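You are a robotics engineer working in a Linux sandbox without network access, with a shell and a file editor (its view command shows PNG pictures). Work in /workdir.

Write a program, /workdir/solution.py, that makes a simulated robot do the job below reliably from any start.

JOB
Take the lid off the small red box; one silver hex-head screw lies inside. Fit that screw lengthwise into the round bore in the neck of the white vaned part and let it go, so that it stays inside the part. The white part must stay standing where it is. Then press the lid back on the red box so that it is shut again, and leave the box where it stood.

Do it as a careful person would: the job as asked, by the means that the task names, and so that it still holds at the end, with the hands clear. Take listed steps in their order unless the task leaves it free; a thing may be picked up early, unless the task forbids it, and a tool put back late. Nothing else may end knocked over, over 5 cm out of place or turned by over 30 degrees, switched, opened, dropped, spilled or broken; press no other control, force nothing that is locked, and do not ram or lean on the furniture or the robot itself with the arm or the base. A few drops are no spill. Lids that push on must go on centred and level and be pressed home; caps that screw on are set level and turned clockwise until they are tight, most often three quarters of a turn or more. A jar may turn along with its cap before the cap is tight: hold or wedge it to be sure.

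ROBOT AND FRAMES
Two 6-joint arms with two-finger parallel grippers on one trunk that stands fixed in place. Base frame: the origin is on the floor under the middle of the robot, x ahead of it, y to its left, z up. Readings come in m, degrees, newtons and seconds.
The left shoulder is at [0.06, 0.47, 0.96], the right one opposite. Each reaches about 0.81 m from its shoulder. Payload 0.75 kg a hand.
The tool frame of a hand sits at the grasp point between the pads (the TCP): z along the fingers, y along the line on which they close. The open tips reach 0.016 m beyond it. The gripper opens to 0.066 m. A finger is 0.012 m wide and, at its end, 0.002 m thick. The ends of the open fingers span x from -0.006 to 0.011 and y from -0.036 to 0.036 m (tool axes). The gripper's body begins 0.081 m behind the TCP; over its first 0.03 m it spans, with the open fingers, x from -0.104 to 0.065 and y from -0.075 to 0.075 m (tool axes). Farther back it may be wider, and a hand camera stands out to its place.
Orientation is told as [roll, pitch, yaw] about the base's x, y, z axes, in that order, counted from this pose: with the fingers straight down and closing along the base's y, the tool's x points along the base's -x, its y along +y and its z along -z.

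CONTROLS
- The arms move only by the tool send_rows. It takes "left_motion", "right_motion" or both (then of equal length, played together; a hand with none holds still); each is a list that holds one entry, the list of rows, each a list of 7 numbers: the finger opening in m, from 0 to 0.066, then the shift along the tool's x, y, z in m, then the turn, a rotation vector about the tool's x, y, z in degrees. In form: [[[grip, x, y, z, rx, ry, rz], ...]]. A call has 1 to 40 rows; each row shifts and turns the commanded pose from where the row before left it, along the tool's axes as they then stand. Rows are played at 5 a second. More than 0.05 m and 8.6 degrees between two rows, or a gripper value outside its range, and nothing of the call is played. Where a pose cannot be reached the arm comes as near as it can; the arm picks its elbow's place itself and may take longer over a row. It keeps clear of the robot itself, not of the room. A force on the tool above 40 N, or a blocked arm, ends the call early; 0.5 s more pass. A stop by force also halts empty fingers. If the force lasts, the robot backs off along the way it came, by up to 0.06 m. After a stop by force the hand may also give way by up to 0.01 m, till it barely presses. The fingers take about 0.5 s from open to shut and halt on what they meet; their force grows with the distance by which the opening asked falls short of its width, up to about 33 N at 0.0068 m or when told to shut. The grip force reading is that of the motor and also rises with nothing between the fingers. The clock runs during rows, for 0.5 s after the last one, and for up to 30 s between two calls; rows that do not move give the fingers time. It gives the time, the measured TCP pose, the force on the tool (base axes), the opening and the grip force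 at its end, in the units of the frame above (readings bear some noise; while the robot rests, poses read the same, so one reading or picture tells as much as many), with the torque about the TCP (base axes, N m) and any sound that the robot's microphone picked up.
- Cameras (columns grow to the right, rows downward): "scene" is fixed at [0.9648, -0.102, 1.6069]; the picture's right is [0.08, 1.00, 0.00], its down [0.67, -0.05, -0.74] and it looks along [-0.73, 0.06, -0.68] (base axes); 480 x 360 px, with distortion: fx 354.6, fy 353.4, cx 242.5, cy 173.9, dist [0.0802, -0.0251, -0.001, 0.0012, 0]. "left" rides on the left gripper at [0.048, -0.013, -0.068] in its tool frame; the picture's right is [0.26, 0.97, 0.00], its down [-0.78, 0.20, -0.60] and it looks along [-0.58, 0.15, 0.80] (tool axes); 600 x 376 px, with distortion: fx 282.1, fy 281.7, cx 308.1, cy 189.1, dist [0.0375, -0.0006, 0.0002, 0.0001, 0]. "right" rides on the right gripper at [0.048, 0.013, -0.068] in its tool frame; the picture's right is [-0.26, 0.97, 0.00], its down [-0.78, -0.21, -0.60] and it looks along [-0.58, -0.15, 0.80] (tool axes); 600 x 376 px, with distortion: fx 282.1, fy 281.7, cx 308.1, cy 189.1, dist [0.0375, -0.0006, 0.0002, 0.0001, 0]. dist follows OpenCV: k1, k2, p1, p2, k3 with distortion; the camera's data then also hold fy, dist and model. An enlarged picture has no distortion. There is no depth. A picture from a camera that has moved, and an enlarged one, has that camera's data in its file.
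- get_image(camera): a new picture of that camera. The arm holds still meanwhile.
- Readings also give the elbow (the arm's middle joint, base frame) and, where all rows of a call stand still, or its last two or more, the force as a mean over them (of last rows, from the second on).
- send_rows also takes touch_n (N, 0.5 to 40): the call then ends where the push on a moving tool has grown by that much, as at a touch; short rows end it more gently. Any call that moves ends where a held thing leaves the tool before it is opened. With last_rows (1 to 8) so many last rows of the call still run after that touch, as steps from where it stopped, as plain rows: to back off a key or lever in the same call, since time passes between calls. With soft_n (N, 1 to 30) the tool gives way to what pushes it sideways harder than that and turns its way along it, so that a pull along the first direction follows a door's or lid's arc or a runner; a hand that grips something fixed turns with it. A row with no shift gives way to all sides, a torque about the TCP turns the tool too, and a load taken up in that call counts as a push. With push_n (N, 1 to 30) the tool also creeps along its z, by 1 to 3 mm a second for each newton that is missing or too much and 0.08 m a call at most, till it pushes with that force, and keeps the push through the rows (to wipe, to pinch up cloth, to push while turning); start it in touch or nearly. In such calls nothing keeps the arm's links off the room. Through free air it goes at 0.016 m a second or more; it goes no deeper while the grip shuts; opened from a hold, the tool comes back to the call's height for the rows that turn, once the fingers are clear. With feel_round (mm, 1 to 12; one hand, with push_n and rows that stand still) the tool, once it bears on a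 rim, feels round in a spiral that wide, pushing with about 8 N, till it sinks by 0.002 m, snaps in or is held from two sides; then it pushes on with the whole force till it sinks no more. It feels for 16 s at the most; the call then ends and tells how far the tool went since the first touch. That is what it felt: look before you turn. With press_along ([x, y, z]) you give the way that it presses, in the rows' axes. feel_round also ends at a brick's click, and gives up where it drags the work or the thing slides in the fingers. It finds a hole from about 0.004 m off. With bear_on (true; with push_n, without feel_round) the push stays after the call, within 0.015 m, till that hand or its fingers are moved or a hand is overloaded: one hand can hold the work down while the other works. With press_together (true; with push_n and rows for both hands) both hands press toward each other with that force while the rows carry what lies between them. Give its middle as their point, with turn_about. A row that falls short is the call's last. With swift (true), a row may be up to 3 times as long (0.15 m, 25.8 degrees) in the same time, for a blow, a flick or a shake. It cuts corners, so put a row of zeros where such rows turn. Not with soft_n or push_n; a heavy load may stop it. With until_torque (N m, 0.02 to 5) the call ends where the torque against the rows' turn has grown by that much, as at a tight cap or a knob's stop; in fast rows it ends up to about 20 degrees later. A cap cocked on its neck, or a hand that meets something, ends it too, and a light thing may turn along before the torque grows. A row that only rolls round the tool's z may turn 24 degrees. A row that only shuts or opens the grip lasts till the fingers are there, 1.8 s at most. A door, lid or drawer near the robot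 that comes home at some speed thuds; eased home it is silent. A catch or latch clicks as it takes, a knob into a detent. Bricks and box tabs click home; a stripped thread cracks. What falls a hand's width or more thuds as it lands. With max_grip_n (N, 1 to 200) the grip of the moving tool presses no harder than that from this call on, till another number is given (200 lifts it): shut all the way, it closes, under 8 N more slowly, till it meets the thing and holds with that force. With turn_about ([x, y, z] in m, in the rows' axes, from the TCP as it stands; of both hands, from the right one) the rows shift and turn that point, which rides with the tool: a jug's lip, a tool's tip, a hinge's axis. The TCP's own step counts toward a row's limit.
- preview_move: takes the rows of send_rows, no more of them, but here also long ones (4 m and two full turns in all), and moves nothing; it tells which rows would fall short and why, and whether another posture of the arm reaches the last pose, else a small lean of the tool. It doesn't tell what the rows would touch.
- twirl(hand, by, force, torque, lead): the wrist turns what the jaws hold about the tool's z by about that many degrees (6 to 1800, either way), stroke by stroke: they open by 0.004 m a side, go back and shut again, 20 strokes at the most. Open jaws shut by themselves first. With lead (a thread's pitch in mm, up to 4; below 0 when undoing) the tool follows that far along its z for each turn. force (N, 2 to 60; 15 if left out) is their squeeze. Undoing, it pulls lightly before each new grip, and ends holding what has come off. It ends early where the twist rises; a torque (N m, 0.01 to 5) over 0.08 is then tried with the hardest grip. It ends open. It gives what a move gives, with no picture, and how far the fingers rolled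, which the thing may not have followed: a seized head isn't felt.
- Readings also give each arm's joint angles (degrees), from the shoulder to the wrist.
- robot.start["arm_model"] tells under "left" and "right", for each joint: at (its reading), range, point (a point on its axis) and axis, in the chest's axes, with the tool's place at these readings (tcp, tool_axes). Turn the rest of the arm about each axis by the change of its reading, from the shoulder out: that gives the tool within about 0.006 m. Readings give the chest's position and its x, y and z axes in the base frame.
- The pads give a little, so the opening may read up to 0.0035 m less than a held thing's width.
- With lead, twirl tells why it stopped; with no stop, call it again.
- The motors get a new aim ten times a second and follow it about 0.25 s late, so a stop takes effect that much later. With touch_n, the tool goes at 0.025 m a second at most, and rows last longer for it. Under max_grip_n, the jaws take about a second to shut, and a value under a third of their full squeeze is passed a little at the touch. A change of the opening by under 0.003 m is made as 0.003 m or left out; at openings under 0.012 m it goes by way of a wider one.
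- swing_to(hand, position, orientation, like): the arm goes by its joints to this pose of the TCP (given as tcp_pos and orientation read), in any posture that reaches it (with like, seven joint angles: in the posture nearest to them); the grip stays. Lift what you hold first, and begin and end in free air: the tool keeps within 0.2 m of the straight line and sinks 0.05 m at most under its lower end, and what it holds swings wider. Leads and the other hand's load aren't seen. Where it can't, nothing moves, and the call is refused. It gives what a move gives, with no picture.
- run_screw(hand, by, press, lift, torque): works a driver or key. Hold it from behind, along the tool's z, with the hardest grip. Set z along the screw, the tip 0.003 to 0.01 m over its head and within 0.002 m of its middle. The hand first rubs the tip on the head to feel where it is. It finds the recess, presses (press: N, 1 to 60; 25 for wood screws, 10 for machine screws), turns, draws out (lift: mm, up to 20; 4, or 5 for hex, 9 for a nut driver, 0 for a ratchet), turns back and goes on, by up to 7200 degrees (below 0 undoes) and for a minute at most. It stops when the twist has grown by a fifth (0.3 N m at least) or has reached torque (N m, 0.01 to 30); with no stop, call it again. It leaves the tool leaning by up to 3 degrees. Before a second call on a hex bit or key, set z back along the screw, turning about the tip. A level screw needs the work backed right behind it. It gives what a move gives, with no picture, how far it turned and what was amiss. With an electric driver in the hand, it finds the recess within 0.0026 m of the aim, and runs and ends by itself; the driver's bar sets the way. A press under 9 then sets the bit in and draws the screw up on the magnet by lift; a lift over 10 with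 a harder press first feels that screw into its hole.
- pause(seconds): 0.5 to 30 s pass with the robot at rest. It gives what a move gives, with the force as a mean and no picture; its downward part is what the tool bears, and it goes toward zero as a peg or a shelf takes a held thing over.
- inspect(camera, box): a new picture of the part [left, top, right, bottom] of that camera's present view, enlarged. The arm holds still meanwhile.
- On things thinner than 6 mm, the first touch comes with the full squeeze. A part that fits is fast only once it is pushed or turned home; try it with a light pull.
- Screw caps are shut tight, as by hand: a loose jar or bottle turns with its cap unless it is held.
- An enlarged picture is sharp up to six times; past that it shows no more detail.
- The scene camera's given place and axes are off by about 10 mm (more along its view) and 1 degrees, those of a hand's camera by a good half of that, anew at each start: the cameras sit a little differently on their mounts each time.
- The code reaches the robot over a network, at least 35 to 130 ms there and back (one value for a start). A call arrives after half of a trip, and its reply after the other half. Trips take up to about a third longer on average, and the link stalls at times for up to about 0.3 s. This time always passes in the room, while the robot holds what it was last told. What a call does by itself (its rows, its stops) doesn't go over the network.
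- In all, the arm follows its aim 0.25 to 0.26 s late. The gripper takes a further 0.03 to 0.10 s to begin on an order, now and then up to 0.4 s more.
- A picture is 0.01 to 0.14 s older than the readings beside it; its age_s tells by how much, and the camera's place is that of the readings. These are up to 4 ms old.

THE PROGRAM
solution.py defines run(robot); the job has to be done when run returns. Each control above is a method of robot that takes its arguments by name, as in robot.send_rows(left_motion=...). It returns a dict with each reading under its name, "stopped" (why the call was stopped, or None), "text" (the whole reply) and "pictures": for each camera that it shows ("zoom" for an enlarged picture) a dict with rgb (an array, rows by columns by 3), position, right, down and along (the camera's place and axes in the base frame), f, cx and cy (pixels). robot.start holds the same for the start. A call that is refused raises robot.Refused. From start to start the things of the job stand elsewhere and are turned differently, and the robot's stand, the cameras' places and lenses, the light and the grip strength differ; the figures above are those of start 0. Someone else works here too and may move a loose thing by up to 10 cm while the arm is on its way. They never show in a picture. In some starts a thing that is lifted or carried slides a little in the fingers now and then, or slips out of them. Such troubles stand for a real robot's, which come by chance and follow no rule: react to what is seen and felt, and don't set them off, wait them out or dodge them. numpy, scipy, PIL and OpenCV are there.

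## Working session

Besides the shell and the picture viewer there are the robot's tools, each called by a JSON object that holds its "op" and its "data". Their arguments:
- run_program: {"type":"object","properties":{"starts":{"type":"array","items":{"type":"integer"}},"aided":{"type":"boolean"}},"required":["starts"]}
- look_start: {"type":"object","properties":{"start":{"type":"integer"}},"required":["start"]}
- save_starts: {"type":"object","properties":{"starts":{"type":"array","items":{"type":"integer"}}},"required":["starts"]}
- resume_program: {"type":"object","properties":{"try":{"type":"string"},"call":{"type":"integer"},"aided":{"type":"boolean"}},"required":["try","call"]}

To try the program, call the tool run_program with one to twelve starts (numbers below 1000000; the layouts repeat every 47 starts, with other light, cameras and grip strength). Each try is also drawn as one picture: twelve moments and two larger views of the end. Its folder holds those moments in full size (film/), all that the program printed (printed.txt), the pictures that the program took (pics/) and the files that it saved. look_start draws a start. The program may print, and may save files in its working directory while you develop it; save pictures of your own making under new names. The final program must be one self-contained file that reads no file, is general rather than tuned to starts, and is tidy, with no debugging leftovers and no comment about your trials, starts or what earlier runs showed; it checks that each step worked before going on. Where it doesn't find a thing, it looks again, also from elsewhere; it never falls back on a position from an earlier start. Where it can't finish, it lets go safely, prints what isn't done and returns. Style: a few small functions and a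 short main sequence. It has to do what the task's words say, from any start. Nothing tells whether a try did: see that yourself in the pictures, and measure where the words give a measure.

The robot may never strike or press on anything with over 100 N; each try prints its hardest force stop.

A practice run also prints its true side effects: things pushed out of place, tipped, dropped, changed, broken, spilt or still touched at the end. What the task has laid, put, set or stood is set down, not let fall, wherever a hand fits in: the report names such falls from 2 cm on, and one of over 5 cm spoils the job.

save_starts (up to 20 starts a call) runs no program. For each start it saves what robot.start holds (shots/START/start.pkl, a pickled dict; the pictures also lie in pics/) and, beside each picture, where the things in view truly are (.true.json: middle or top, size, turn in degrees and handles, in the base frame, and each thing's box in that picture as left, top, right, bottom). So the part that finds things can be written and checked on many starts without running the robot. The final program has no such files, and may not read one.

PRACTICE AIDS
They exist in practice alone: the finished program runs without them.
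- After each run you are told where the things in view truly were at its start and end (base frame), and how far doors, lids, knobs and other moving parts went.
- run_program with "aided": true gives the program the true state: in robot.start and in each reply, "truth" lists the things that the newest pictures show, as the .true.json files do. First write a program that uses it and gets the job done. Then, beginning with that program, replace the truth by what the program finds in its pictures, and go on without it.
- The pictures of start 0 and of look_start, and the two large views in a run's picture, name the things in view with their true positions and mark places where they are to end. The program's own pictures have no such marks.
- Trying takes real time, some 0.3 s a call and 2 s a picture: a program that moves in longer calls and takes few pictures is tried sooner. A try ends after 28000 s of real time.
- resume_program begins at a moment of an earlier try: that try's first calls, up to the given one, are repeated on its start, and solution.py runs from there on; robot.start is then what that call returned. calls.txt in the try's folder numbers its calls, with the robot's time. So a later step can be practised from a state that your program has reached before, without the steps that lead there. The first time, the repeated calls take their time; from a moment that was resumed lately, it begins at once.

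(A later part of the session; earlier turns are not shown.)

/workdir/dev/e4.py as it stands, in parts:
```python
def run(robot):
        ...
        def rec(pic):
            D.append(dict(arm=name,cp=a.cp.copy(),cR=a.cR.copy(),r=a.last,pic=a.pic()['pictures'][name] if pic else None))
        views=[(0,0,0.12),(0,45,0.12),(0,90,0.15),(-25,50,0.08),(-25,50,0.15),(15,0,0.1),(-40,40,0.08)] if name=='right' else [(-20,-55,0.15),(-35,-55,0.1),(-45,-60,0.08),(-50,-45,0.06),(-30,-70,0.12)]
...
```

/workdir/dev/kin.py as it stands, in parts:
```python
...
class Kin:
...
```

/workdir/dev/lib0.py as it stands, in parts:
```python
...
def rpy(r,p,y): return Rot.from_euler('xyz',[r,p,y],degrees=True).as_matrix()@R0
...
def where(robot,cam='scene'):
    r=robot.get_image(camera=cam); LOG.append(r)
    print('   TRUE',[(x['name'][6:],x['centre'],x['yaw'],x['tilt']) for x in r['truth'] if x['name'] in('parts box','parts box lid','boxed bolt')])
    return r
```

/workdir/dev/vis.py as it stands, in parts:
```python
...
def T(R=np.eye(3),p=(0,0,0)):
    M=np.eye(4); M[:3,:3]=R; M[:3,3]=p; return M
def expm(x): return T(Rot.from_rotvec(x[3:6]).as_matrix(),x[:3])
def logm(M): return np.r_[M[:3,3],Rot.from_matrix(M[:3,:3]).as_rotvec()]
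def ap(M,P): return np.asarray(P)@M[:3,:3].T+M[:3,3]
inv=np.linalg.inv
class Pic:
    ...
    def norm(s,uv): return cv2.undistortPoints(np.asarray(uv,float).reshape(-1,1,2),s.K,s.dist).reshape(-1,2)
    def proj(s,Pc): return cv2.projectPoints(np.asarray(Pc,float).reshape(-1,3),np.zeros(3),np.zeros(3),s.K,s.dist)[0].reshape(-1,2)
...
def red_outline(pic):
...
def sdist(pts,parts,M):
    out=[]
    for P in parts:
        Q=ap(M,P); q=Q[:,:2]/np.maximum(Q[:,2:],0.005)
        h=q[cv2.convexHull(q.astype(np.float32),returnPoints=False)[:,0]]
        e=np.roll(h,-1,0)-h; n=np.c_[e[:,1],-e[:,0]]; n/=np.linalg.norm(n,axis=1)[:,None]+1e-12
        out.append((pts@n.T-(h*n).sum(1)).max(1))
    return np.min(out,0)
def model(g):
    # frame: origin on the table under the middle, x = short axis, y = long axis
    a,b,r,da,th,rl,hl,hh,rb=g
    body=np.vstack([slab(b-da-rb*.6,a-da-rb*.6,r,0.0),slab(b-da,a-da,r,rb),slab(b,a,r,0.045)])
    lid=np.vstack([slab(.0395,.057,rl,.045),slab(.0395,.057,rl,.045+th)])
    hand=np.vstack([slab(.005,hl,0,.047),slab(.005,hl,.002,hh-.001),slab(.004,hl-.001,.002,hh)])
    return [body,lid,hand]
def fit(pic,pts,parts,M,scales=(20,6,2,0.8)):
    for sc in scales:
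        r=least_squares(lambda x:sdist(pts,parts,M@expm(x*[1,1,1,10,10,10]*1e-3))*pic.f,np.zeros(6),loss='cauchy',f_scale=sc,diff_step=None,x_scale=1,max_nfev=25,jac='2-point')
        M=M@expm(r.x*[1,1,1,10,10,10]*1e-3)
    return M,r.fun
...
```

View /workdir/dev/v.png

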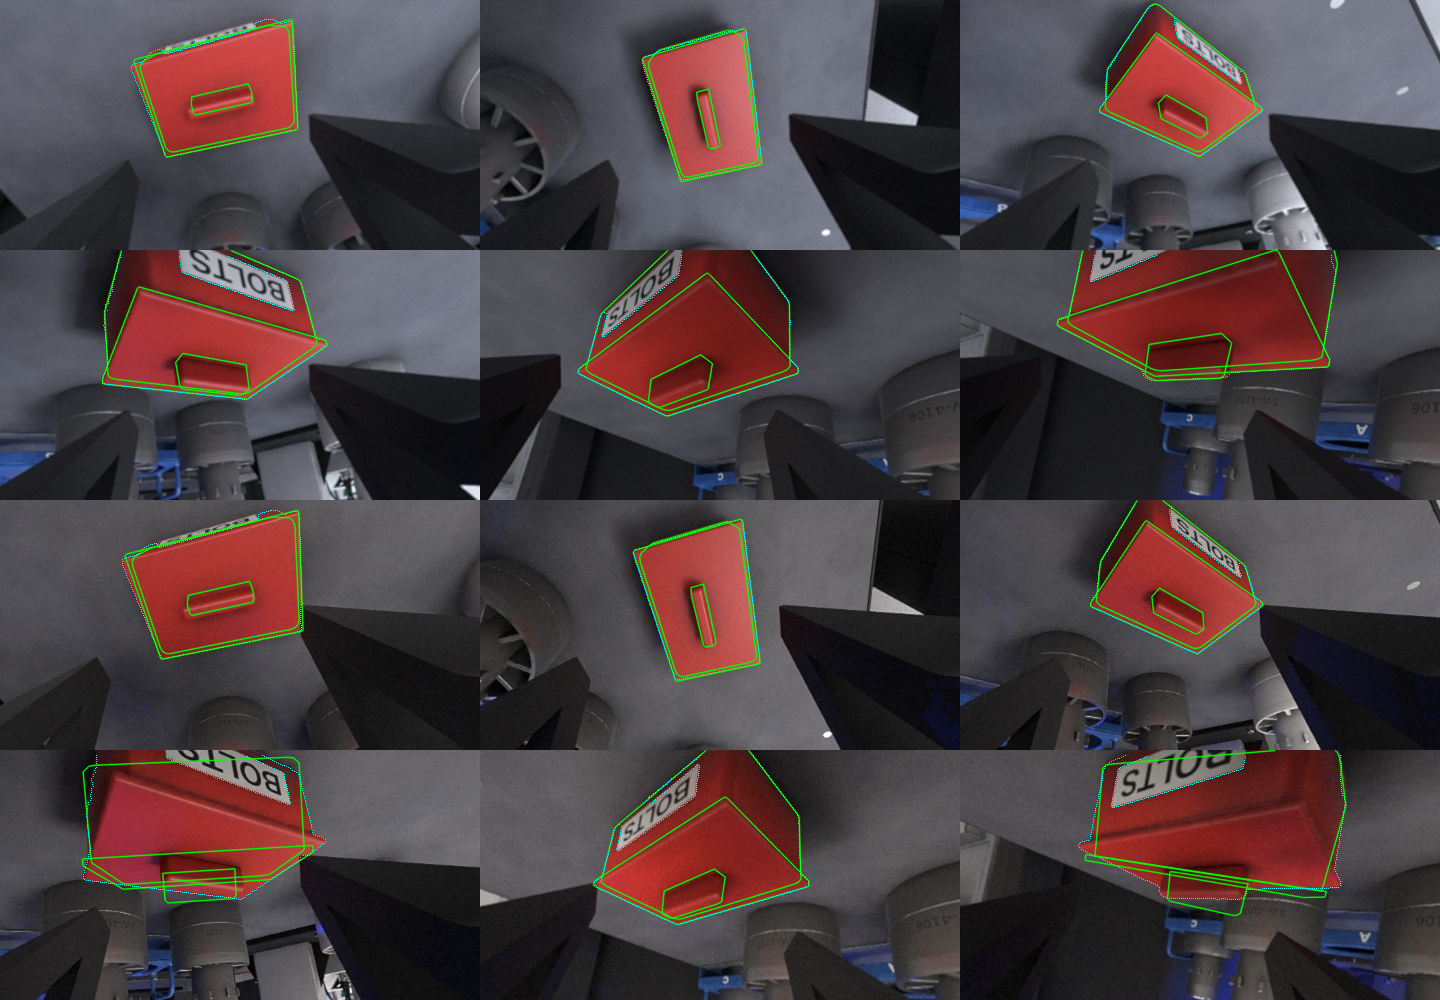

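```bash
cd /workdir; python3 - <<'EOF'
import sys; sys.path.insert(0,'dev')
from vis import *; import pickle
ims=[]
for run in ['007_start1','007_start48']:
    st,D=pickle.load(open(f'runs/{run}/data.pkl','rb'))
    Z=[d for d in D if 'zoom' in d]
    for d in ([Z[1],Z[3]] if run=='007_start1' else [Z[5],Z[6]]):
        pic=Pic(d['pic']); n=d['arm']; r=d['r']
        R=Rot.from_euler('xyz',r[n+'_orientation'],degrees=True).as_matrix()@np.diag([-1.,1,-1])
        M=inv(pic.T)@T(R,r[n+'_tcp_pos']); w=r[n+'_width']
        print(n,w,np.round(inv(M),4)[:3])
        im=(255*(pic.rgb[:,:,::-1]/255.)**0.55).astype(np.uint8); im=cv2.resize(im,None,fx=1.5,fy=1.5,interpolation=cv2.INTER_CUBIC)
        for P in [[x,s*w/2,.016] for x in(-.006,.006) for s in(-1,1)]:
            q=pic.proj(ap(M,[P]))[0]; cv2.circle(im,(int(q[0]*1.5),int(q[1]*1.5)),2,(0,255,0),-1)
        ims.append(im)
cv2.imwrite('dev/v.png',np.vstack([np.hstack(ims[2*r:2*r+2]) for r in range(2)]))
EOF
```

```text
right 0.0401 [[-0.2554 -0.7747 -0.5784  0.0476]
 [ 0.9668 -0.2055 -0.1517  0.0121]
 [-0.0013 -0.598   0.8015 -0.0688]]
right 0.0 [[-2.548e-01 -7.755e-01 -5.776e-01  4.750e-02]
 [ 9.670e-01 -2.047e-01 -1.518e-01  1.200e-02]
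 [-5.000e-04 -5.972e-01  8.021e-01 -6.890e-02]]
left 0.04 [[ 2.575e-01 -7.752e-01 -5.769e-01  4.690e-02]
 [ 9.663e-01  2.061e-01  1.545e-01 -1.230e-02]
 [-9.000e-04 -5.972e-01  8.021e-01 -6.760e-02]]
left 0.02 [[ 0.2575 -0.7762 -0.5755  0.0468]
 [ 0.9663  0.2061  0.1544 -0.0122]
 [-0.0012 -0.5958  0.8031 -0.0677]]
```

View /workdir/dev/v.png

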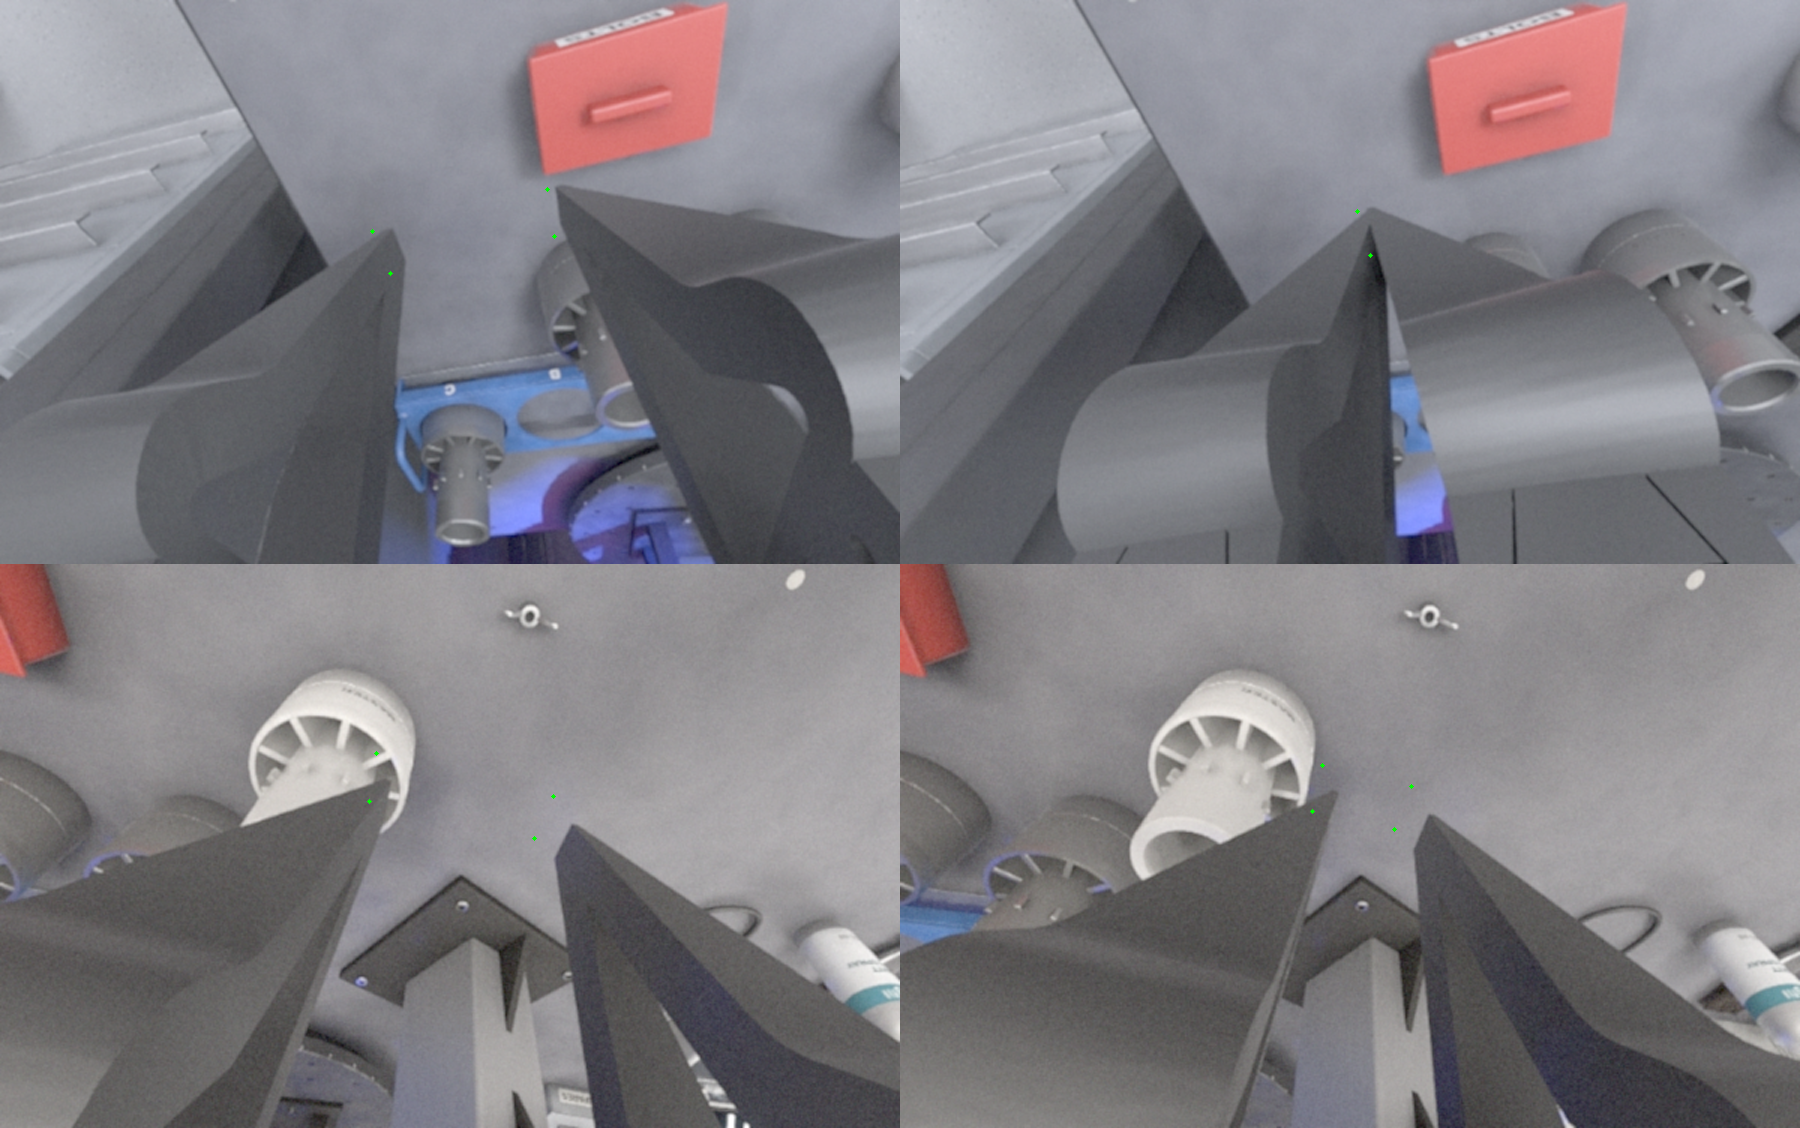

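```bash
cd /workdir; cat > dev/a3.py <<'EOF'
import sys; sys.path.insert(0,'dev')
from vis import *; import pickle
from scipy.sparse import lil_matrix
np.set_printoptions(precision=2,suppress=True,linewidth=200)
R0=np.diag([-1.,1,-1])
def toolT(r,n): return T(Rot.from_euler('xyz',r[n+'_orientation'],degrees=True).as_matrix()@R0,r[n+'_tcp_pos'])
G=[]  # groups: (name, nominal cam-in-tool, [(pic,w)])
for run in ['007_start1','007_start48']:
    st,D=pickle.load(open(f'runs/{run}/data.pkl','rb'))
    for n in ['right','left']:
        G.append([n,inv(toolT(st,n))@Pic(st['pictures'][n]).T,[(Pic(d['pic']),d['r'][n+'_width']) for d in D if 'zoom' in d and d['arm']==n]])
noms={'left':[],'right':[]}
for s in range(60):
    st=pickle.load(open(f'shots/{s}/start.pkl','rb'))
    for n in ['right','left']:
        C=inv(toolT(st,n))@Pic(st['pictures'][n]).T; noms[n].append(logm(C))
        G.append([n,C,[(Pic(st['pictures'][n]),st[n+'_width'])]])
for n in noms: print(n,np.mean(noms[n],0)*1e3,np.std(noms[n],0)*1e3)
# model (mm): tip near x, tip far x, tip outer y, tip inner y, tip z, outer-edge x,y at z=-30, far-edge x,y at z=-40
def edges(m,w,s):
    xn,xf,yo,yi,zt,x1,y1,x3,y3=m*1e-3; h=w/2
    E=np.array([[[xn,h+yo,zt],[x1,h+y1,-.03]],[[xn,h+yi,zt],[xf,h+yi,zt]],[[xf,h+yi,zt],[x3,h+y3,-.04]]]); E[...,1]*=s
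    return E
def lined(pic,C,E,uv):
    Q=ap(inv(C),E); l=np.cross(Q[0],Q[1]); l/=np.linalg.norm(l[:2]); return (np.c_[uv,np.ones(len(uv))]@l)*pic.f
m0=np.array([6,-6,2,0,16,15,16,-20,2.])
H=[(0,1,-1,0,[(391,230),(130,387)]),(0,1,-1,1,[(394,230),(405,260)]),(0,1,-1,2,[(405,260),(378,560)]),(0,1,1,0,[(559,186),(838,238)]),(0,1,1,1,[(556,187),(561,228)]),(0,1,1,2,[(561,228),(715,560)]),
(0,3,-1,0,[(468,210),(280,360)]),(0,3,1,0,[(474,209),(645,277)]),
(3,1,-1,0,[(386,218),(20,337)]),(3,1,-1,1,[(390,218),(389,258)]),(3,1,-1,2,[(389,258),(258,560)]),(3,1,1,0,[(576,262),(836,426)]),(3,1,1,1,[(572,261),(555,295)]),(3,1,1,2,[(555,295),(580,560)]),
(3,2,-1,0,[(432,228),(110,370)]),(3,2,1,0,[(533,252),(760,425)]),(3,2,1,1,[(530,251),(514,286)]),(3,2,1,2,[(514,286),(518,560)])]
def f(x):
    out=[(x[:9]-m0)/[2,2,1,.5,.3,20,20,20,5],x[9:]/5]
    for g,i,s,e,uv in H:
        pic,w=G[g][2][i]; C=T(p=x[9+(g>0)*3:12+(g>0)*3]*1e-3)@G[g][1]
        out.append(lined(pic,C,edges(x[:9],w,s)[e],pic.norm(np.array(uv)/1.5)))
    return np.concatenate(out)
r=least_squares(f,np.r_[m0,np.zeros(6)],loss='soft_l1'); print(r.x,np.abs(r.fun[15:]).max()); m=r.x[:9]
def samples(m,w):
    P=[];N=[];I=[]
    for s in(-1,1):
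        E=edges(m,w,s)
        for e,(t,sg) in enumerate(((np.linspace(.04,.85,16),1),(np.linspace(.2,.8,4),-1),(np.linspace(.04,.9,16),-1))):
            for tt in t: P.append(E[e,0]+tt*(E[e,1]-E[e,0])); N.append((E[e,1]-E[e,0])*sg*s); I.append((s,e))
    return np.array(P),np.array(N),np.array(I)
def normals(pic,C,P,D):
    uv=pic.proj(ap(inv(C),P)); t=pic.proj(ap(inv(C),P+D*.01))-uv; t/=np.linalg.norm(t,axis=1)[:,None]; return uv,np.c_[t[:,1],-t[:,0]]
def coarse(g):
    n,C,L=g; grid=np.stack(np.meshgrid(*[np.arange(-14,14.1,1.)]*3),-1).reshape(-1,3)*1e-3; sc=np.zeros(len(grid))
    for pic,w in L:
        if w<0.01: continue
        lg=cv2.GaussianBlur(np.log(pic.rgb.astype(np.float32).mean(2)+10),(0,0),1.5); gy,gx=np.gradient(lg)
        P,D,_=samples(m,w); uv,nn=normals(pic,C,P,D)
        Q=ap(inv(C),P)[None]-(grid@C[:3,:3])[:,None]; q=Q[...,:2]/Q[...,2:]; q*=1+pic.dist[0]*(q**2).sum(-1,keepdims=True)
        u=np.clip(np.rint(q[...,0]*pic.K[0,0]+pic.K[0,2]),0,599).astype(int); v=np.clip(np.rint(q[...,1]*pic.K[1,1]+pic.K[1,2]),0,375).astype(int)
        sc+=np.clip(gx[v,u]*nn[:,0]+gy[v,u]*nn[:,1],-.02,.08).mean(1)
    return np.r_[grid[sc.argmax()]*1e3,0,0,0]
def cam(g,x): return T(p=x[:3]*1e-3)@g[1]@expm(np.r_[0,0,0,np.radians(x[3:])])
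def measure(g,x,rad):
    out=[]
    for pic,w in g[2]:
        if w<0.01: continue
        lg=cv2.GaussianBlur(pic.rgb.astype(np.float32).mean(2),(0,0),.8); P,D,I=samples(m,w); uv,nn=normals(pic,cam(g,x),P,D)
        s=np.arange(-rad,rad+.01,.25); Q=uv[:,None]+nn[:,None]*s[None,:,None]; v=map_coordinates(lg,[Q[...,1],Q[...,0]],order=3,mode='nearest'); d=np.gradient(v,axis=1)*4
        k=d.argmax(1); ok=(d.max(1)>4)&(k>0)&(k<len(s)-1)&(uv[:,0]>5)&(uv[:,0]<594)&(uv[:,1]<370)
        if ok.any(): out.append((pic,w,pic.norm((uv+nn*s[k][:,None])[ok]),I[ok]))
    return out
def resid(g,x,m,obs):
    C=cam(g,x); out=[x/[4,4,4,.5,.5,.5]*.5]
    for pic,w,q,I in obs:
        for s in(-1,1):
            E=edges(m,w,s)
            for e in range(3): out.append(lined(pic,C,E[e],q[(I[:,0]==s)&(I[:,1]==e)]))
    return np.concatenate(out)
X=[coarse(g) for g in G]; print(np.array(X[:4]))
for it,rad in enumerate([5,3,2,2]):
    O=[measure(g,x,rad) for g,x in zip(G,X)]
    X=[least_squares(lambda y:resid(g,y,m,o),x,loss='cauchy',f_scale=.5,max_nfev=10).x for g,x,o in zip(G,X,O)]
    inl=np.array([(np.abs(resid(g,x,m,o)[6:])<.8).sum()/(72*len(o)+1e-9) for g,x,o in zip(G,X,O)]); K=np.where(inl>.45)[0]
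    ns=[len(resid(G[k],X[k],m,O[k])) for k in K]; S=lil_matrix((sum(ns),9+6*len(K))); o=0
    for j,nn in enumerate(ns): S[o:o+nn,:9]=1; S[o:o+nn,9+6*j:15+6*j]=1; o+=nn
    r=least_squares(lambda z:np.concatenate([resid(G[k],z[9+6*j:15+6*j],z[:9],O[k]) for j,k in enumerate(K)]),np.r_[m,np.concatenate([X[k] for k in K])],jac_sparsity=S,loss='soft_l1',f_scale=.5,max_nfev=15,x_scale='jac')
    m=r.x[:9]
    for j,k in enumerate(K): X[k]=r.x[9+6*j:15+6*j]
    print(len(K),m,np.median(np.abs(r.fun)),np.mean([X[k] for k in K],0),np.std([X[k] for k in K],0))
print(np.array(X[:4]),inl[:4]); print('same starts from single start pics',X[4+2],X[4+3],X[4+96],X[4+97])
EOF
time python3 dev/a3.py
```

```text
left [  47.61  -12.46  -67.71 -543.45 -418.32 1264.36] [0.73 0.56 0.42 0.93 1.13 0.99]
right [  47.58   12.54  -68.78 -448.   -582.2  1759.53] [0.62 0.35 0.78 1.12 1.24 1.06]
[  4.56  -4.79   2.07  -0.49  15.99  14.46  22.67 -40.67  10.     0.99  -2.75  -3.55   0.79  -4.13   7.17] 7.674531418707104
[[ 1. -3. -5.  0.  0.  0.]
 [-7.  7. 10.  0.  0.  0.]
 [-7.  2.  5.  0.  0.  0.]
 [ 0. -4.  8.  0.  0.  0.]]
103 [  6.8   -2.13   3.05  -0.39  16.27  16.37  22.22 -31.61   8.04] 0.19848874167619368 [-1.39  0.23 -0.35  0.05  0.   -0.02] [4.47 3.98 6.54 0.34 0.73 0.35]
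103 [  7.53  -1.9    2.54  -0.23  16.81  17.06  22.28 -25.37   6.28] 0.13459644037203436 [-0.69  0.23 -0.38  0.02  0.02 -0.  ] [4.58 3.58 6.46 0.33 0.43 0.38]
104 [  7.91  -1.83   2.25  -0.11  17.21  17.46  22.32 -22.89   5.69] 0.10169743962777443 [-0.31  0.17 -0.3  -0.02  0.07 -0.01] [4.6  3.48 6.43 0.33 0.34 0.39]
105 [  7.98  -1.85   2.14  -0.07  17.19  17.5   22.35 -22.52   5.62] 0.07237013551132956 [-0.23  0.02 -0.32 -0.03  0.1  -0.  ] [4.61 3.56 6.47 0.33 0.34 0.4 ]
[[  4.3   -3.12  -6.2    0.5    0.16   0.44]
 [ -2.68   6.25   7.2    0.03   0.22  -0.4 ]
 [-14.38  -0.01  -0.69   7.15  -0.89   1.53]
 [  3.51  -4.08   6.85   0.37   0.19  -0.15]] [0.73 0.87 0.16 0.84]
same starts from single start pics [ 4.43 -2.97 -5.88  0.29  0.12  0.43] [-6.58  6.76  9.59 -0.04  0.02 -0.05] [  2.93  -0.27 -10.56  -0.16  -0.06   0.06] [ 3.47 -4.4   6.77  0.33  0.35 -0.17]
real	0m55.521s
user	0m53.868s
sys	0m1.562s
```

```bash
cd /workdir; cat > dev/a4.py <<'EOF'
import sys; sys.path.insert(0,'dev')
from vis import *; from kin import *; import pickle
np.set_printoptions(precision=2,suppress=True,linewidth=200)
g=np.array([.055,.0375,.006,0.0,.003,.001,.022,.065,.002]); W=T(p=[.38,-.11,.78]); parts=model(g)
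def toolT(r,n): return T(rpy(*r[n+'_orientation']),r[n+'_tcp_pos'])
CAL={('007_start1','right'):[4.35,-3.05,-6.1,.4,.15,.44],('007_start1','left'):[-2.68,6.25,7.2,.03,.22,-.4],('007_start48','right'):[2.93,-.27,-10.56,-.16,-.06,.06],('007_start48','left'):[3.5,-4.2,6.8,.35,.25,-.16]}
def outline(pic):
    uv,n=red_outline(pic); lum=pic.rgb[...,1].astype(float); o=uv+2.5*n; v=map_coordinates(lum,[o[:,1],o[:,0]],order=1)
    h=cv2.convexHull(uv.astype(np.float32)); dh=np.array([cv2.pointPolygonTest(h,(float(a),float(b)),True) for a,b in uv])
    ok=v<1.45*np.median(v); return uv[ok],dh[ok]
for run in ['007_start1','007_start48']:
    st,D=pickle.load(open(f'runs/{run}/data.pkl','rb'))
    for n in ['right','left']:
        K=Kin(st,n); x=np.array(CAL[run,n]); Cn=inv(toolT(st,n))@Pic(st['pictures'][n]).T; C=T(p=x[:3]*1e-3)@Cn@expm(np.r_[0,0,0,np.radians(x[3:])])
        V=[]
        for d in D:
            if d['arm']!=n or d['pic'] is None or 'zoom' in d: continue
            pic=Pic(d['pic']); uv,dh=outline(pic); Tt=pic.T@inv(Cn); q=K.ik(Tt[:3,3],Tt[:3,:3],np.radians(np.array(d['r'][n+'_joint angles'])[J]))
            qc=K.ik(d['cp'],d['cR'],q)
            V.append((pic,pic.norm(uv),dh,q,qc))
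        def camT(v,z):
            p,R,Jm,P=K.fk(v[3],True)
            dq=np.radians(z[:6]).copy()
            if len(z)>12: dq[1]+=np.radians(z[12])*(np.hypot(*(P[4]-P[1])[:2])-.5)*10; dq[2]+=np.radians(z[13])*(np.hypot(*(P[4]-P[2])[:2])-.3)*10; dq[4]+=np.radians(z[14])*np.hypot(*R[:2,2])
            if len(z)>15: dq+=z[15:21]*(v[4]-v[3])
            p,R=K.fk(v[3]+dq); return T(R,p)@C@expm(z[6:12]*[1e-3,1e-3,1e-3,.0175,.0175,.0175])
        def f(z,hull,pc):
            return np.concatenate([sdist(v[1][v[2]<hull][::2],parts,inv(camT(v,z))@W)*v[0].f for v in V]+[z[:6]/2,z[6:12]/pc,z[12:]/2])
        z=np.zeros(12)
        for hull,sc in((2,10),(2,2),(99,.7)): z=least_squares(f,z,args=(hull,.01),loss='cauchy',f_scale=sc,max_nfev=15).x
        print(run,n,'offsets',z[:6],'med',np.median(np.abs(f(z,99,.01))))
        z=least_squares(f,np.r_[z,0,0,0],args=(99,.01),loss='cauchy',f_scale=.7,max_nfev=15).x; print('   +sag',z[:6],z[12:],np.median(np.abs(f(z,99,.01))))
        z=least_squares(f,np.r_[z,np.zeros(6)],args=(99,.2),loss='cauchy',f_scale=.7,max_nfev=15).x; print('   +cam+lag',z,np.median(np.abs(f(z,99,.2))))
        E=[]
        for v in V:
            M,res=fit(v[0],v[1],parts,inv(camT(v,z))@W,(2,.7)); e=logm(inv(W)@camT(v,z)@M); E.append(np.r_[e[:3]*1e3,np.degrees(e[3:])])
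        print('   per-view box residual std',np.std(E,0))
EOF
time python3 dev/a4.py
```

```text
007_start1 right offsets [ 0.68  0.68 -0.32 -2.25 -0.01 -0.03] med 0.7052533985888274
   +sag [ 0.65  0.64 -0.09 -2.22 -0.27 -0.05] [-0.01  0.22  0.3 ] 0.6913983978107059
   +cam+lag [ 0.72  0.41  0.12 -2.13 -0.5   0.26  0.45  3.04 -3.21  0.16  0.   -0.43 -0.03  0.16  0.44 -0.19 -0.08 -0.27 -0.32 -0.36 -0.15] 0.512509762951902
   per-view box residual std [0.67 0.78 0.83 0.66 0.78 0.24]
007_start1 left offsets [ 1.16 -0.15  0.66 -2.29 -1.24 -0.37] med 0.8026692276111377
   +sag [ 1.05 -0.47  0.43 -2.18 -1.5  -0.37] [-0.23 -0.25  0.31] 0.607164408598807
   +cam+lag [ 1.12 -0.03 -0.1  -2.11 -1.51 -0.55 -0.02 -0.03 -3.23  0.19  0.34  0.12 -0.42  0.18  0.42 -0.12 -0.02 -0.1  -0.08 -0.26 -0.11] 0.546437268859991
   per-view box residual std [0.74 0.64 0.48 0.39 0.37 0.79]
007_start48 right offsets [ 0.83  1.09 -0.58 -2.35 -0.03  0.16] med 0.40087671752169896
   +sag [ 0.83  0.9  -0.42 -2.37 -0.14  0.14] [ 0.06 -0.1   0.16] 0.3599757142393687
   +cam+lag [ 0.78  0.82 -0.33 -2.36 -0.18  0.03  6.46 -1.97 11.01  0.21 -0.75 -0.02  0.03 -0.    0.22  0.02  0.01  0.01  0.12 -0.02  0.1 ] 0.2795961744179661
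   per-view box residual std [0.53 0.48 0.5  0.53 0.79 0.22]
007_start48 left offsets [ 1.2  -0.44  0.79 -2.34 -1.44 -0.33] med 0.46933779430965156
   +sag [ 1.16 -0.55  0.42 -2.35 -1.43 -0.15] [ 0.1  -0.45  0.15] 0.3694735065110613
   +cam+lag [ 1.15 -0.15  0.   -2.3  -1.19 -0.27 -0.03 -0.97 -2.4   0.06  0.03  0.07  0.02 -0.21 -0.    0.02 -0.01 -0.02  0.02 -0.07  0.13] 0.2890418169609211
   per-view box residual std [0.4  0.3  0.31 0.22 0.46 0.38]
real	0m22.901s
user	0m36.530s
sys	0m0.241s
```

```bash
cd /workdir; cat > dev/a5.py <<'EOF'
import sys; sys.path.insert(0,'dev')
from kin import *; import pickle
np.set_printoptions(precision=2,suppress=True,linewidth=200)
for run in ['007_start1','007_start48']:
    st,D=pickle.load(open(f'runs/{run}/data.pkl','rb'))
    for n in ['right','left']:
        K=Kin(st,n); E=[];Tq=[]
        for d in D:
            if d['arm']!=n: continue
            r=d['r']; q=np.radians(np.array(r[n+'_joint angles'])[J]); p=np.array(r[n+'_tcp_pos']); R=rpy(*r[n+'_orientation'])
            qm=K.ik(p,R,q); qc=K.ik(d['cp'],d['cR'],qm); Jm=K.fk(qm,True)[2]
            if abs(q[4])<0.4: continue
            E.append(np.degrees(qc-qm)); Tq.append(Jm.T@np.r_[r[n+'_contact_force'],r[n+'_wrist_torque']])
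        E=np.array(E);Tq=np.array(Tq); print(run,n,len(E))
        for j in range(6):
            A=np.c_[E[:,j],np.ones(len(E))]; c=np.linalg.lstsq(A,Tq[:,j],rcond=None)[0]; print('  j',j,'Nm/deg',c,'res deg %.2f'%(np.std(A@c-Tq[:,j])/abs(c[0])))
EOF
python3 dev/a5.py
cat > dev/lib1.py <<'EOF'
import numpy as np, pickle, cv2
from scipy.spatial.transform import Rotation as Rot
np.set_printoptions(precision=4,suppress=True,linewidth=200)
LOG=[]
R0=np.diag([-1.,1,-1]); J=[0,1,3,4,5,6]; inv=np.linalg.inv
def rpy(r,p,y): return Rot.from_euler('xyz',[r,p,y],degrees=True).as_matrix()@R0
def T(R=np.eye(3),p=(0,0,0)):
    M=np.eye(4); M[:3,:3]=R; M[:3,3]=p; return M
def rv(v): return Rot.from_rotvec(v).as_matrix()
def sh(M,d): return T(M[:3,:3],M[:3,3]+d)
UP=np.radians([.17,.6,.55,.3,.35,.25]); DN=np.radians([-.15,-1.6,-.62,-.3,-.38,-.25])
class Arm:
    def __init__(s,robot,name,off):
        s.robot,s.name=robot,name; st=robot.start
        m=pickle.load(open('/workdir/shots/1/start.pkl','rb'))['arm_model'][name] if 'arm_model' not in st else st['arm_model'][name]; o=np.array(st['chest position'])
        s.q0=np.radians(np.array(m['at'])[J]); s.pt=np.array(m['point'])[J]+o; s.ax=np.array(m['axis'])[J]; s.ax/=np.linalg.norm(s.ax,axis=1)[:,None]
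        s.T0=T(Rot.from_matrix(np.array(m['tool_axes']).T).as_matrix(),np.array(m['tcp'])+o)
        s.off=np.radians(off); s.read(st); s.qc=s.q.copy(); s.grip=s.width
    def fk(s,q,jac=False):
        M=np.eye(4); P=[];A=[]
        for i in range(6):
            P.append(M[:3,:3]@s.pt[i]+M[:3,3]); A.append(M[:3,:3]@s.ax[i]); Ri=rv(s.ax[i]*(q[i]-s.q0[i])); M=M@T(Ri,s.pt[i]-Ri@s.pt[i])
        M=M@s.T0
        return (M,np.vstack([np.cross(A,M[:3,3]-np.array(P)).T,np.array(A).T])) if jac else M
    def ik(s,G,q):
        q=q.copy()
        for _ in range(60):
            M,Jm=s.fk(q,True); e=np.r_[G[:3,3]-M[:3,3],Rot.from_matrix(G[:3,:3]@M[:3,:3].T).as_rotvec()]
            if np.abs(e).max()<1e-6: break
            d=np.linalg.solve(Jm.T@Jm+1e-5*np.eye(6),Jm.T@e); q+=d*min(1,0.3/np.abs(d).max())
        return q
    def read(s,r):
        n=s.name; s.last=r; s.width=r[n+'_width']; s.f=np.array(r[n+'_contact_force'])
        s.q=s.ik(T(rpy(*r[n+'_orientation']),r[n+'_tcp_pos']),np.radians(np.array(r[n+'_joint angles'])[J]))
    @property
    def pose(s): return s.fk(s.q+s.off)
    def rows_for(s,qs):
        rows=[]; M=s.fk(s.qc)
        for q in qs:
            N=s.fk(q); D=inv(M)@N; rows.append([float(x) for x in [s.grip,*D[:3,3],*Rot.from_matrix(D[:3,:3]).as_rotvec(degrees=True)]]); M=N
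        s.qc=qs[-1].copy(); return rows
    def play(s,qs,**k):
        r=s.robot.send_rows(**{s.name+'_motion':[s.rows_for(qs)]},**k); s.read(r); LOG.append(r)
        if r['stopped']: print('STOP',r['stopped']); s.qc=s.q.copy()
    def line(s,G,step=0.03,turn=6,A=None):
        A=s.pose if A is None else A; w=Rot.from_matrix(A[:3,:3].T@G[:3,:3]).as_rotvec(); d=G[:3,3]-A[:3,3]
        n=int(max(1,np.ceil(np.linalg.norm(d)/step),np.ceil(np.degrees(np.linalg.norm(w))/turn)))
        q=s.q.copy(); lag=s.qc-s.q; qs=[]
        for i in range(1,n+1):
            qn=s.ik(T(A[:3,:3]@rv(w*i/n),A[:3,3]+d*i/n),q+s.off)-s.off; dq=qn-q
            k=np.clip(np.abs(dq)/np.radians(.04),0,1); lag=lag+k*(np.where(dq>0,UP,DN)-lag); q=qn; qs.append(q+lag)
        s.goal=q; return qs
    def go(s,G,grip=None,step=0.03,fix=0,tol=0.0006,**k):
        if grip is not None: s.grip=grip
        s.play(s.line(G,step),**k)
        for _ in range(fix):
            e=s.goal-s.q; _,Jm=s.fk(s.q,True); v=Jm@e
            if np.linalg.norm(v[:3])<tol and np.linalg.norm(v[3:])<0.006: break
            lag=s.qc-s.q; edge=np.where(e>0,np.maximum(lag,UP*.8),np.minimum(lag,DN*.8))
            s.play([np.where(np.abs(e)>np.radians(.03),s.goal+edge,s.qc)])
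        M=s.pose; s.err=np.r_[(M[:3,3]-G[:3,3])*1e3,Rot.from_matrix(M[:3,:3]@G[:3,:3].T).as_rotvec(degrees=True)]
    def nudge(s,d,n=1,**k):
        M=s.fk(s.qc); s.play([s.ik(sh(M,np.array(d)*i/n),s.qc) for i in range(1,n+1)],**k)
    def jaws(s,g,**k): s.grip=g; s.play([s.qc],**k)
    def say(s,tag):
        r=s.last;n=s.name; x=' / '.join(l for l in r['text'].split('\n') if not l.startswith(('left_','right_','chest','time_s','left joints','right joints')))[:200]
        print(tag,n[0],r['time_s'],'p',s.pose[:3,3],'err',np.round(getattr(s,'err',0),1),'f',s.f,'w',s.width,r[n+'_grip_force'],x); s.err=0
    def pic(s):
        r=s.robot.get_image(camera=s.name); LOG.append(r); return r
def truth(r,name): return [x for x in r['truth'] if x['name']==name]
def where(robot,cam='scene'):
    r=robot.get_image(camera=cam); LOG.append(r)
    print('   TRUE',*[(x['name'][6:],x['centre'],x['yaw'],x['tilt']) for x in r['truth'] if x['name'] in('parts box','parts box lid','boxed bolt')])
    return r
def dump(): pickle.dump(LOG,open('log.pkl','wb'))
def tip_pose(R,p): return T(R,np.array(p)-R@[.003,0,.016])
EOF
cat > dev/e5.py <<'EOF'
def run(robot):
    a=Arm(robot,'right',[.68,.68,-.32,-2.25,0,0]); b=Arm(robot,'left',[1.16,-.15,.66,-2.29,-1.24,-.37])
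    c=np.array([.38,-.11,.78]); Ra=rpy(0,25,-90)
    a.go(T(rpy(0,0,0),c+[0,-.05,.25])); a.go(T(Ra,c+[0,-.05,.25]))
    G=tip_pose(Ra,c+[0,0.008,.0525])
    a.go(sh(G,[0,0,.04]),grip=.04,fix=3); a.say('above')
    a.go(G,step=.01,fix=3); a.say('down'); a.jaws(0); a.say('shut'); a.pic()
    Rb=rpy(0,-50,-45); d=np.array([0.707,-0.707,0]); G=tip_pose(Rb,c+[-.0375,.055,.015]+d*.026)
    b.go(sh(G,-d*.05+[0,0,.15])); b.go(sh(G,-d*.05),fix=3); b.say('pre')
    b.go(G,step=.01,fix=3); b.say('at'); where(robot,'left')
    b.jaws(0); b.say('close'); where(robot,'left')
    for i in range(6):
        a.nudge([0,0,.007],2); a.say('lift'); b.read(a.last); b.say('     '); where(robot,'left')
    where(robot); a.pic(); dump()
EOF
cat dev/lib1.py dev/e5.py > solution.py
```

```text
007_start1 right 40
  j 0 Nm/deg [-0.98  0.03] res deg 0.44
  j 1 Nm/deg [0.41 0.7 ] res deg 2.73
  j 2 Nm/deg [-6.62  0.31] res deg 0.26
  j 3 Nm/deg [-0.11 -0.02] res deg 1.56
  j 4 Nm/deg [4.05 0.04] res deg 0.52
  j 5 Nm/deg [-0.01  0.01] res deg 3.86
007_start1 left 22
  j 0 Nm/deg [-2.17  0.14] res deg 0.23
  j 1 Nm/deg [0.65 1.67] res deg 2.17
  j 2 Nm/deg [-6.97 -0.22] res deg 0.30
  j 3 Nm/deg [-0.01  0.02] res deg 20.72
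  j 4 Nm/deg [ 4.   -0.23] res deg 0.69
  j 5 Nm/deg [0.01 0.  ] res deg 5.63
007_start48 right 40
  j 0 Nm/deg [-1.11  0.03] res deg 0.39
  j 1 Nm/deg [0.45 0.86] res deg 2.11
  j 2 Nm/deg [-5.63 -0.09] res deg 0.39
  j 3 Nm/deg [-0.07 -0.  ] res deg 1.84
  j 4 Nm/deg [ 3.28 -0.41] res deg 0.68
  j 5 Nm/deg [-0.02  0.01] res deg 2.86
007_start48 left 22
  j 0 Nm/deg [-0.95 -0.04] res deg 0.43
  j 1 Nm/deg [0.69 1.4 ] res deg 2.43
  j 2 Nm/deg [-6.47 -2.21] res deg 0.46
  j 3 Nm/deg [-0.17 -0.04] res deg 0.87
  j 4 Nm/deg [ 4.34 -0.65] res deg 0.64
  j 5 Nm/deg [ 0.03 -0.01] res deg 1.63
```

{"op": "run_program", "data": {"starts": [1], "aided": true}}

```text
start 1: the program ran to its end; ended at 34 s after 38 calls; force stops 0; side effects: red box was pushed out of place; red box/cap is still touched; picture: runs/008_start1/film.png
truly, at the start (base frame, m): parts box middle [0.38, -0.11, 0.802], turned -90.0 degrees; calibration master middle [0.433, 0.131, 0.86], turned 160.0 degrees; parts box lid middle [0.38, -0.11, 0.835], turned -90.0 degrees; wing nut middle [0.32, 0.24, 0.79], turned -90.0 degrees; swirler casting middle [0.56, -0.135, 0.86], turned 170.0 degrees; swirler casting middle [0.57, 0.005, 0.86], turned -170.0 degrees
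truly, at the end (base frame, m): parts box middle [0.391, -0.126, 0.842], turned -91.0 degrees; calibration master middle [0.433, 0.131, 0.86], turned 160.0 degrees; parts box lid middle [0.39, -0.118, 0.874], turned -91.0 degrees; swirler casting middle [0.56, -0.135, 0.86], turned 170.0 degrees; swirler casting middle [0.57, 0.005, 0.86], turned -170.0 degrees; wing nut middle [0.32, 0.24, 0.79], turned -90.0 degrees; blue component rack middle [0.735, -0.185, 0.83], turned -90.0 degrees
0.1108  0.846 ] err [ 0.9  0.7  0.3  0.2 -0.   0.1] f [-0.6  0.2 -8.3] w 0.0401 0.2 
shut r 14.4 p [ 0.3822 -0.1106  0.8463] err 0 f [2.7 1.3 0.2] w 0.0088 26.1 
pre l 21.3 p [ 0.3205 -0.0296  0.8076] err [ 2.2  1.1 -0.   0.  -0.1  0.2] f [  6.8 -13.1 -11.8] w 0.066 0.1 
at l 25.3 p [ 0.3521 -0.0649  0.8058] err [-1.4  1.1 -1.8  0.2  0.1 -0. ] f [  4.2 -11.   -9.3] w 0.066 0.1 
   TRUE ('box', [0.384, -0.11, 0.805], -90.0, 1) ('box lid', [0.384, -0.11, 0.838], -90.0, 1)
STOP stopped in row 1 (left hand): the held thing left the tool; the commanded pose is now the measured one
close l 27.2 p [ 0.345  -0.0648  0.8021] err 0 f [ 0.7 -0.7  1.3] w 0.0 20.3 stopped in row 1 (left hand): the held thing left the tool; the commanded pose is now the measured one
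   TRUE ('box', [0.393, -0.122, 0.816], -91.0, 13) ('box lid', [0.392, -0.115, 0.848], -91.0, 13)
lift r 28.2 p [ 0.3912 -0.1163  0.8562] err 0 f [-2.  -0.8 -6.2] w 0.0088 25.9 
      l 28.2 p [ 0.3434 -0.0658  0.8022] err 0 f [ 0.4 -1.7  0.6] w 0.0 20.9 
   TRUE ('box', [0.392, -0.124, 0.816], -91.0, 13) ('box lid', [0.391, -0.117, 0.848], -91.0, 13)
lift r 29.2 p [ 0.3909 -0.1176  0.8567] err 0 f [  0.4   1.2 -10. ] w 0.0088 25.8 
      l 29.2 p [ 0.3428 -0.0662  0.8023] err 0 f [-0.4 -1.  -0.1] w 0.0 20.4 
   TRUE ('box', [0.391, -0.126, 0.816], -91.0, 13) ('box lid', [0.39, -0.118, 0.848], -91.0, 13)
lift r 30.3 p [ 0.3907 -0.1184  0.8616] err 0 f [  1.7   0.9 -11.9] w 0.0088 26.3 
      l 30.3 p [ 0.3426 -0.0663  0.8023] err 0 f [-0.7 -1.5  0.8] w 0.0 20.7 
   TRUE ('box', [0.391, -0.127, 0.821], -91.0, 14) ('box lid', [0.39, -0.119, 0.853], -91.0, 14)
lift r 31.3 p [ 0.3912 -0.1175  0.8686] err 0 f [  0.2  -0.4 -10.3] w 0.0088 25.9 
      l 31.3 p [ 0.3432 -0.066   0.8024] err 0 f [0.  0.4 0.7] w 0.0 20.4 
   TRUE ('box', [0.391, -0.126, 0.828], -91.0, 14) ('box lid', [0.39, -0.118, 0.86], -91.0, 14)
lift r 32.3 p [ 0.391  -0.1177  0.8753] err 0 f [  0.1   0.1 -11. ] w 0.0088 26.2 
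      l 32.3 p [ 0.3435 -0.0656  0.8023] err 0 f [-1.1 -0.4  0.1] w 0.0 20.3 
   TRUE ('box', [0.391, -0.126, 0.835], -91.0, 14) ('box lid', [0.39, -0.118, 0.867], -91.0, 14)
lift r 33.3 p [ 0.3906 -0.1173  0.8828] err 0 f [  0.   -0.7 -10.3] w 0.0088 26.4 
      l 33.3 p [ 0.3436 -0.0656  0.8023] err 0 f [-0.4 -0.6  0.6] w 0.0 20.2 
   TRUE ('box', [0.391, -0.126, 0.842], -91.0, 14) ('box lid', [0.39, -0.118, 0.874], -91.0, 14)
   TRUE ('box', [0.391, -0.126, 0.842], -91.0, 14) ('box lid', [0.39, -0.118, 0.874], -91.0, 14)
```

```bash
cd /workdir; python3 - <<'EOF'
s=open('dev/lib1.py').read()
s=s.replace("    def nudge(","    def relax(s): s.play([s.q+(UP+DN)/2])\n    def nudge(")
s=s.replace("print(tag,n[0],r['time_s'],'p',s.pose[:3,3],","print(tag,n[0],r['time_s'],'p',np.round(s.pose[:3,3]*1e3,1),'o',np.round(Rot.from_matrix(s.pose[:3,:3]@R0).as_euler('xyz',degrees=True),1),")
open('dev/lib1.py','w').write(s)
EOF
cat > dev/e6.py <<'EOF'
def run(robot):
    a=Arm(robot,'right',[.68,.68,-.32,-2.25,0,0]); b=Arm(robot,'left',[1.16,-.15,.66,-2.29,-1.24,-.37])
    c=np.array([.38,-.11,.78]); Ra=rpy(0,0,0)
    Rb=rpy(0,-60,-60); H=tip_pose(Rb,c+[0,.055,.030])
    b.go(sh(H,[-.03,.05,.15]),grip=0); b.go(sh(H,[0,.02,0]),fix=2); b.relax(); b.say('pre')
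    G=tip_pose(Ra,c+[0,0,.050])
    a.go(sh(G,[0,0,.04]),grip=.066,fix=1); a.say('above')
    a.go(G,step=.01,fix=2); a.say('down'); a.relax(); a.jaws(0); a.say('shut'); a.pic()
    b.go(H,step=.01,fix=1); b.say('at'); where(robot,'left')
    for i in range(3):
        b.nudge([0,-.005,-.002]); b.say('push'); a.nudge([0,.004,0]); a.say('   '); where(robot,'left')
    for i in range(6):
        a.nudge([0,0,.006],2); a.say('lift'); b.nudge([0,0,-.002]); b.say('     '); where(robot,'left')
    where(robot); a.pic(); dump()
EOF
cat dev/lib1.py dev/e6.py > solution.py
```

```text
(no output)
```

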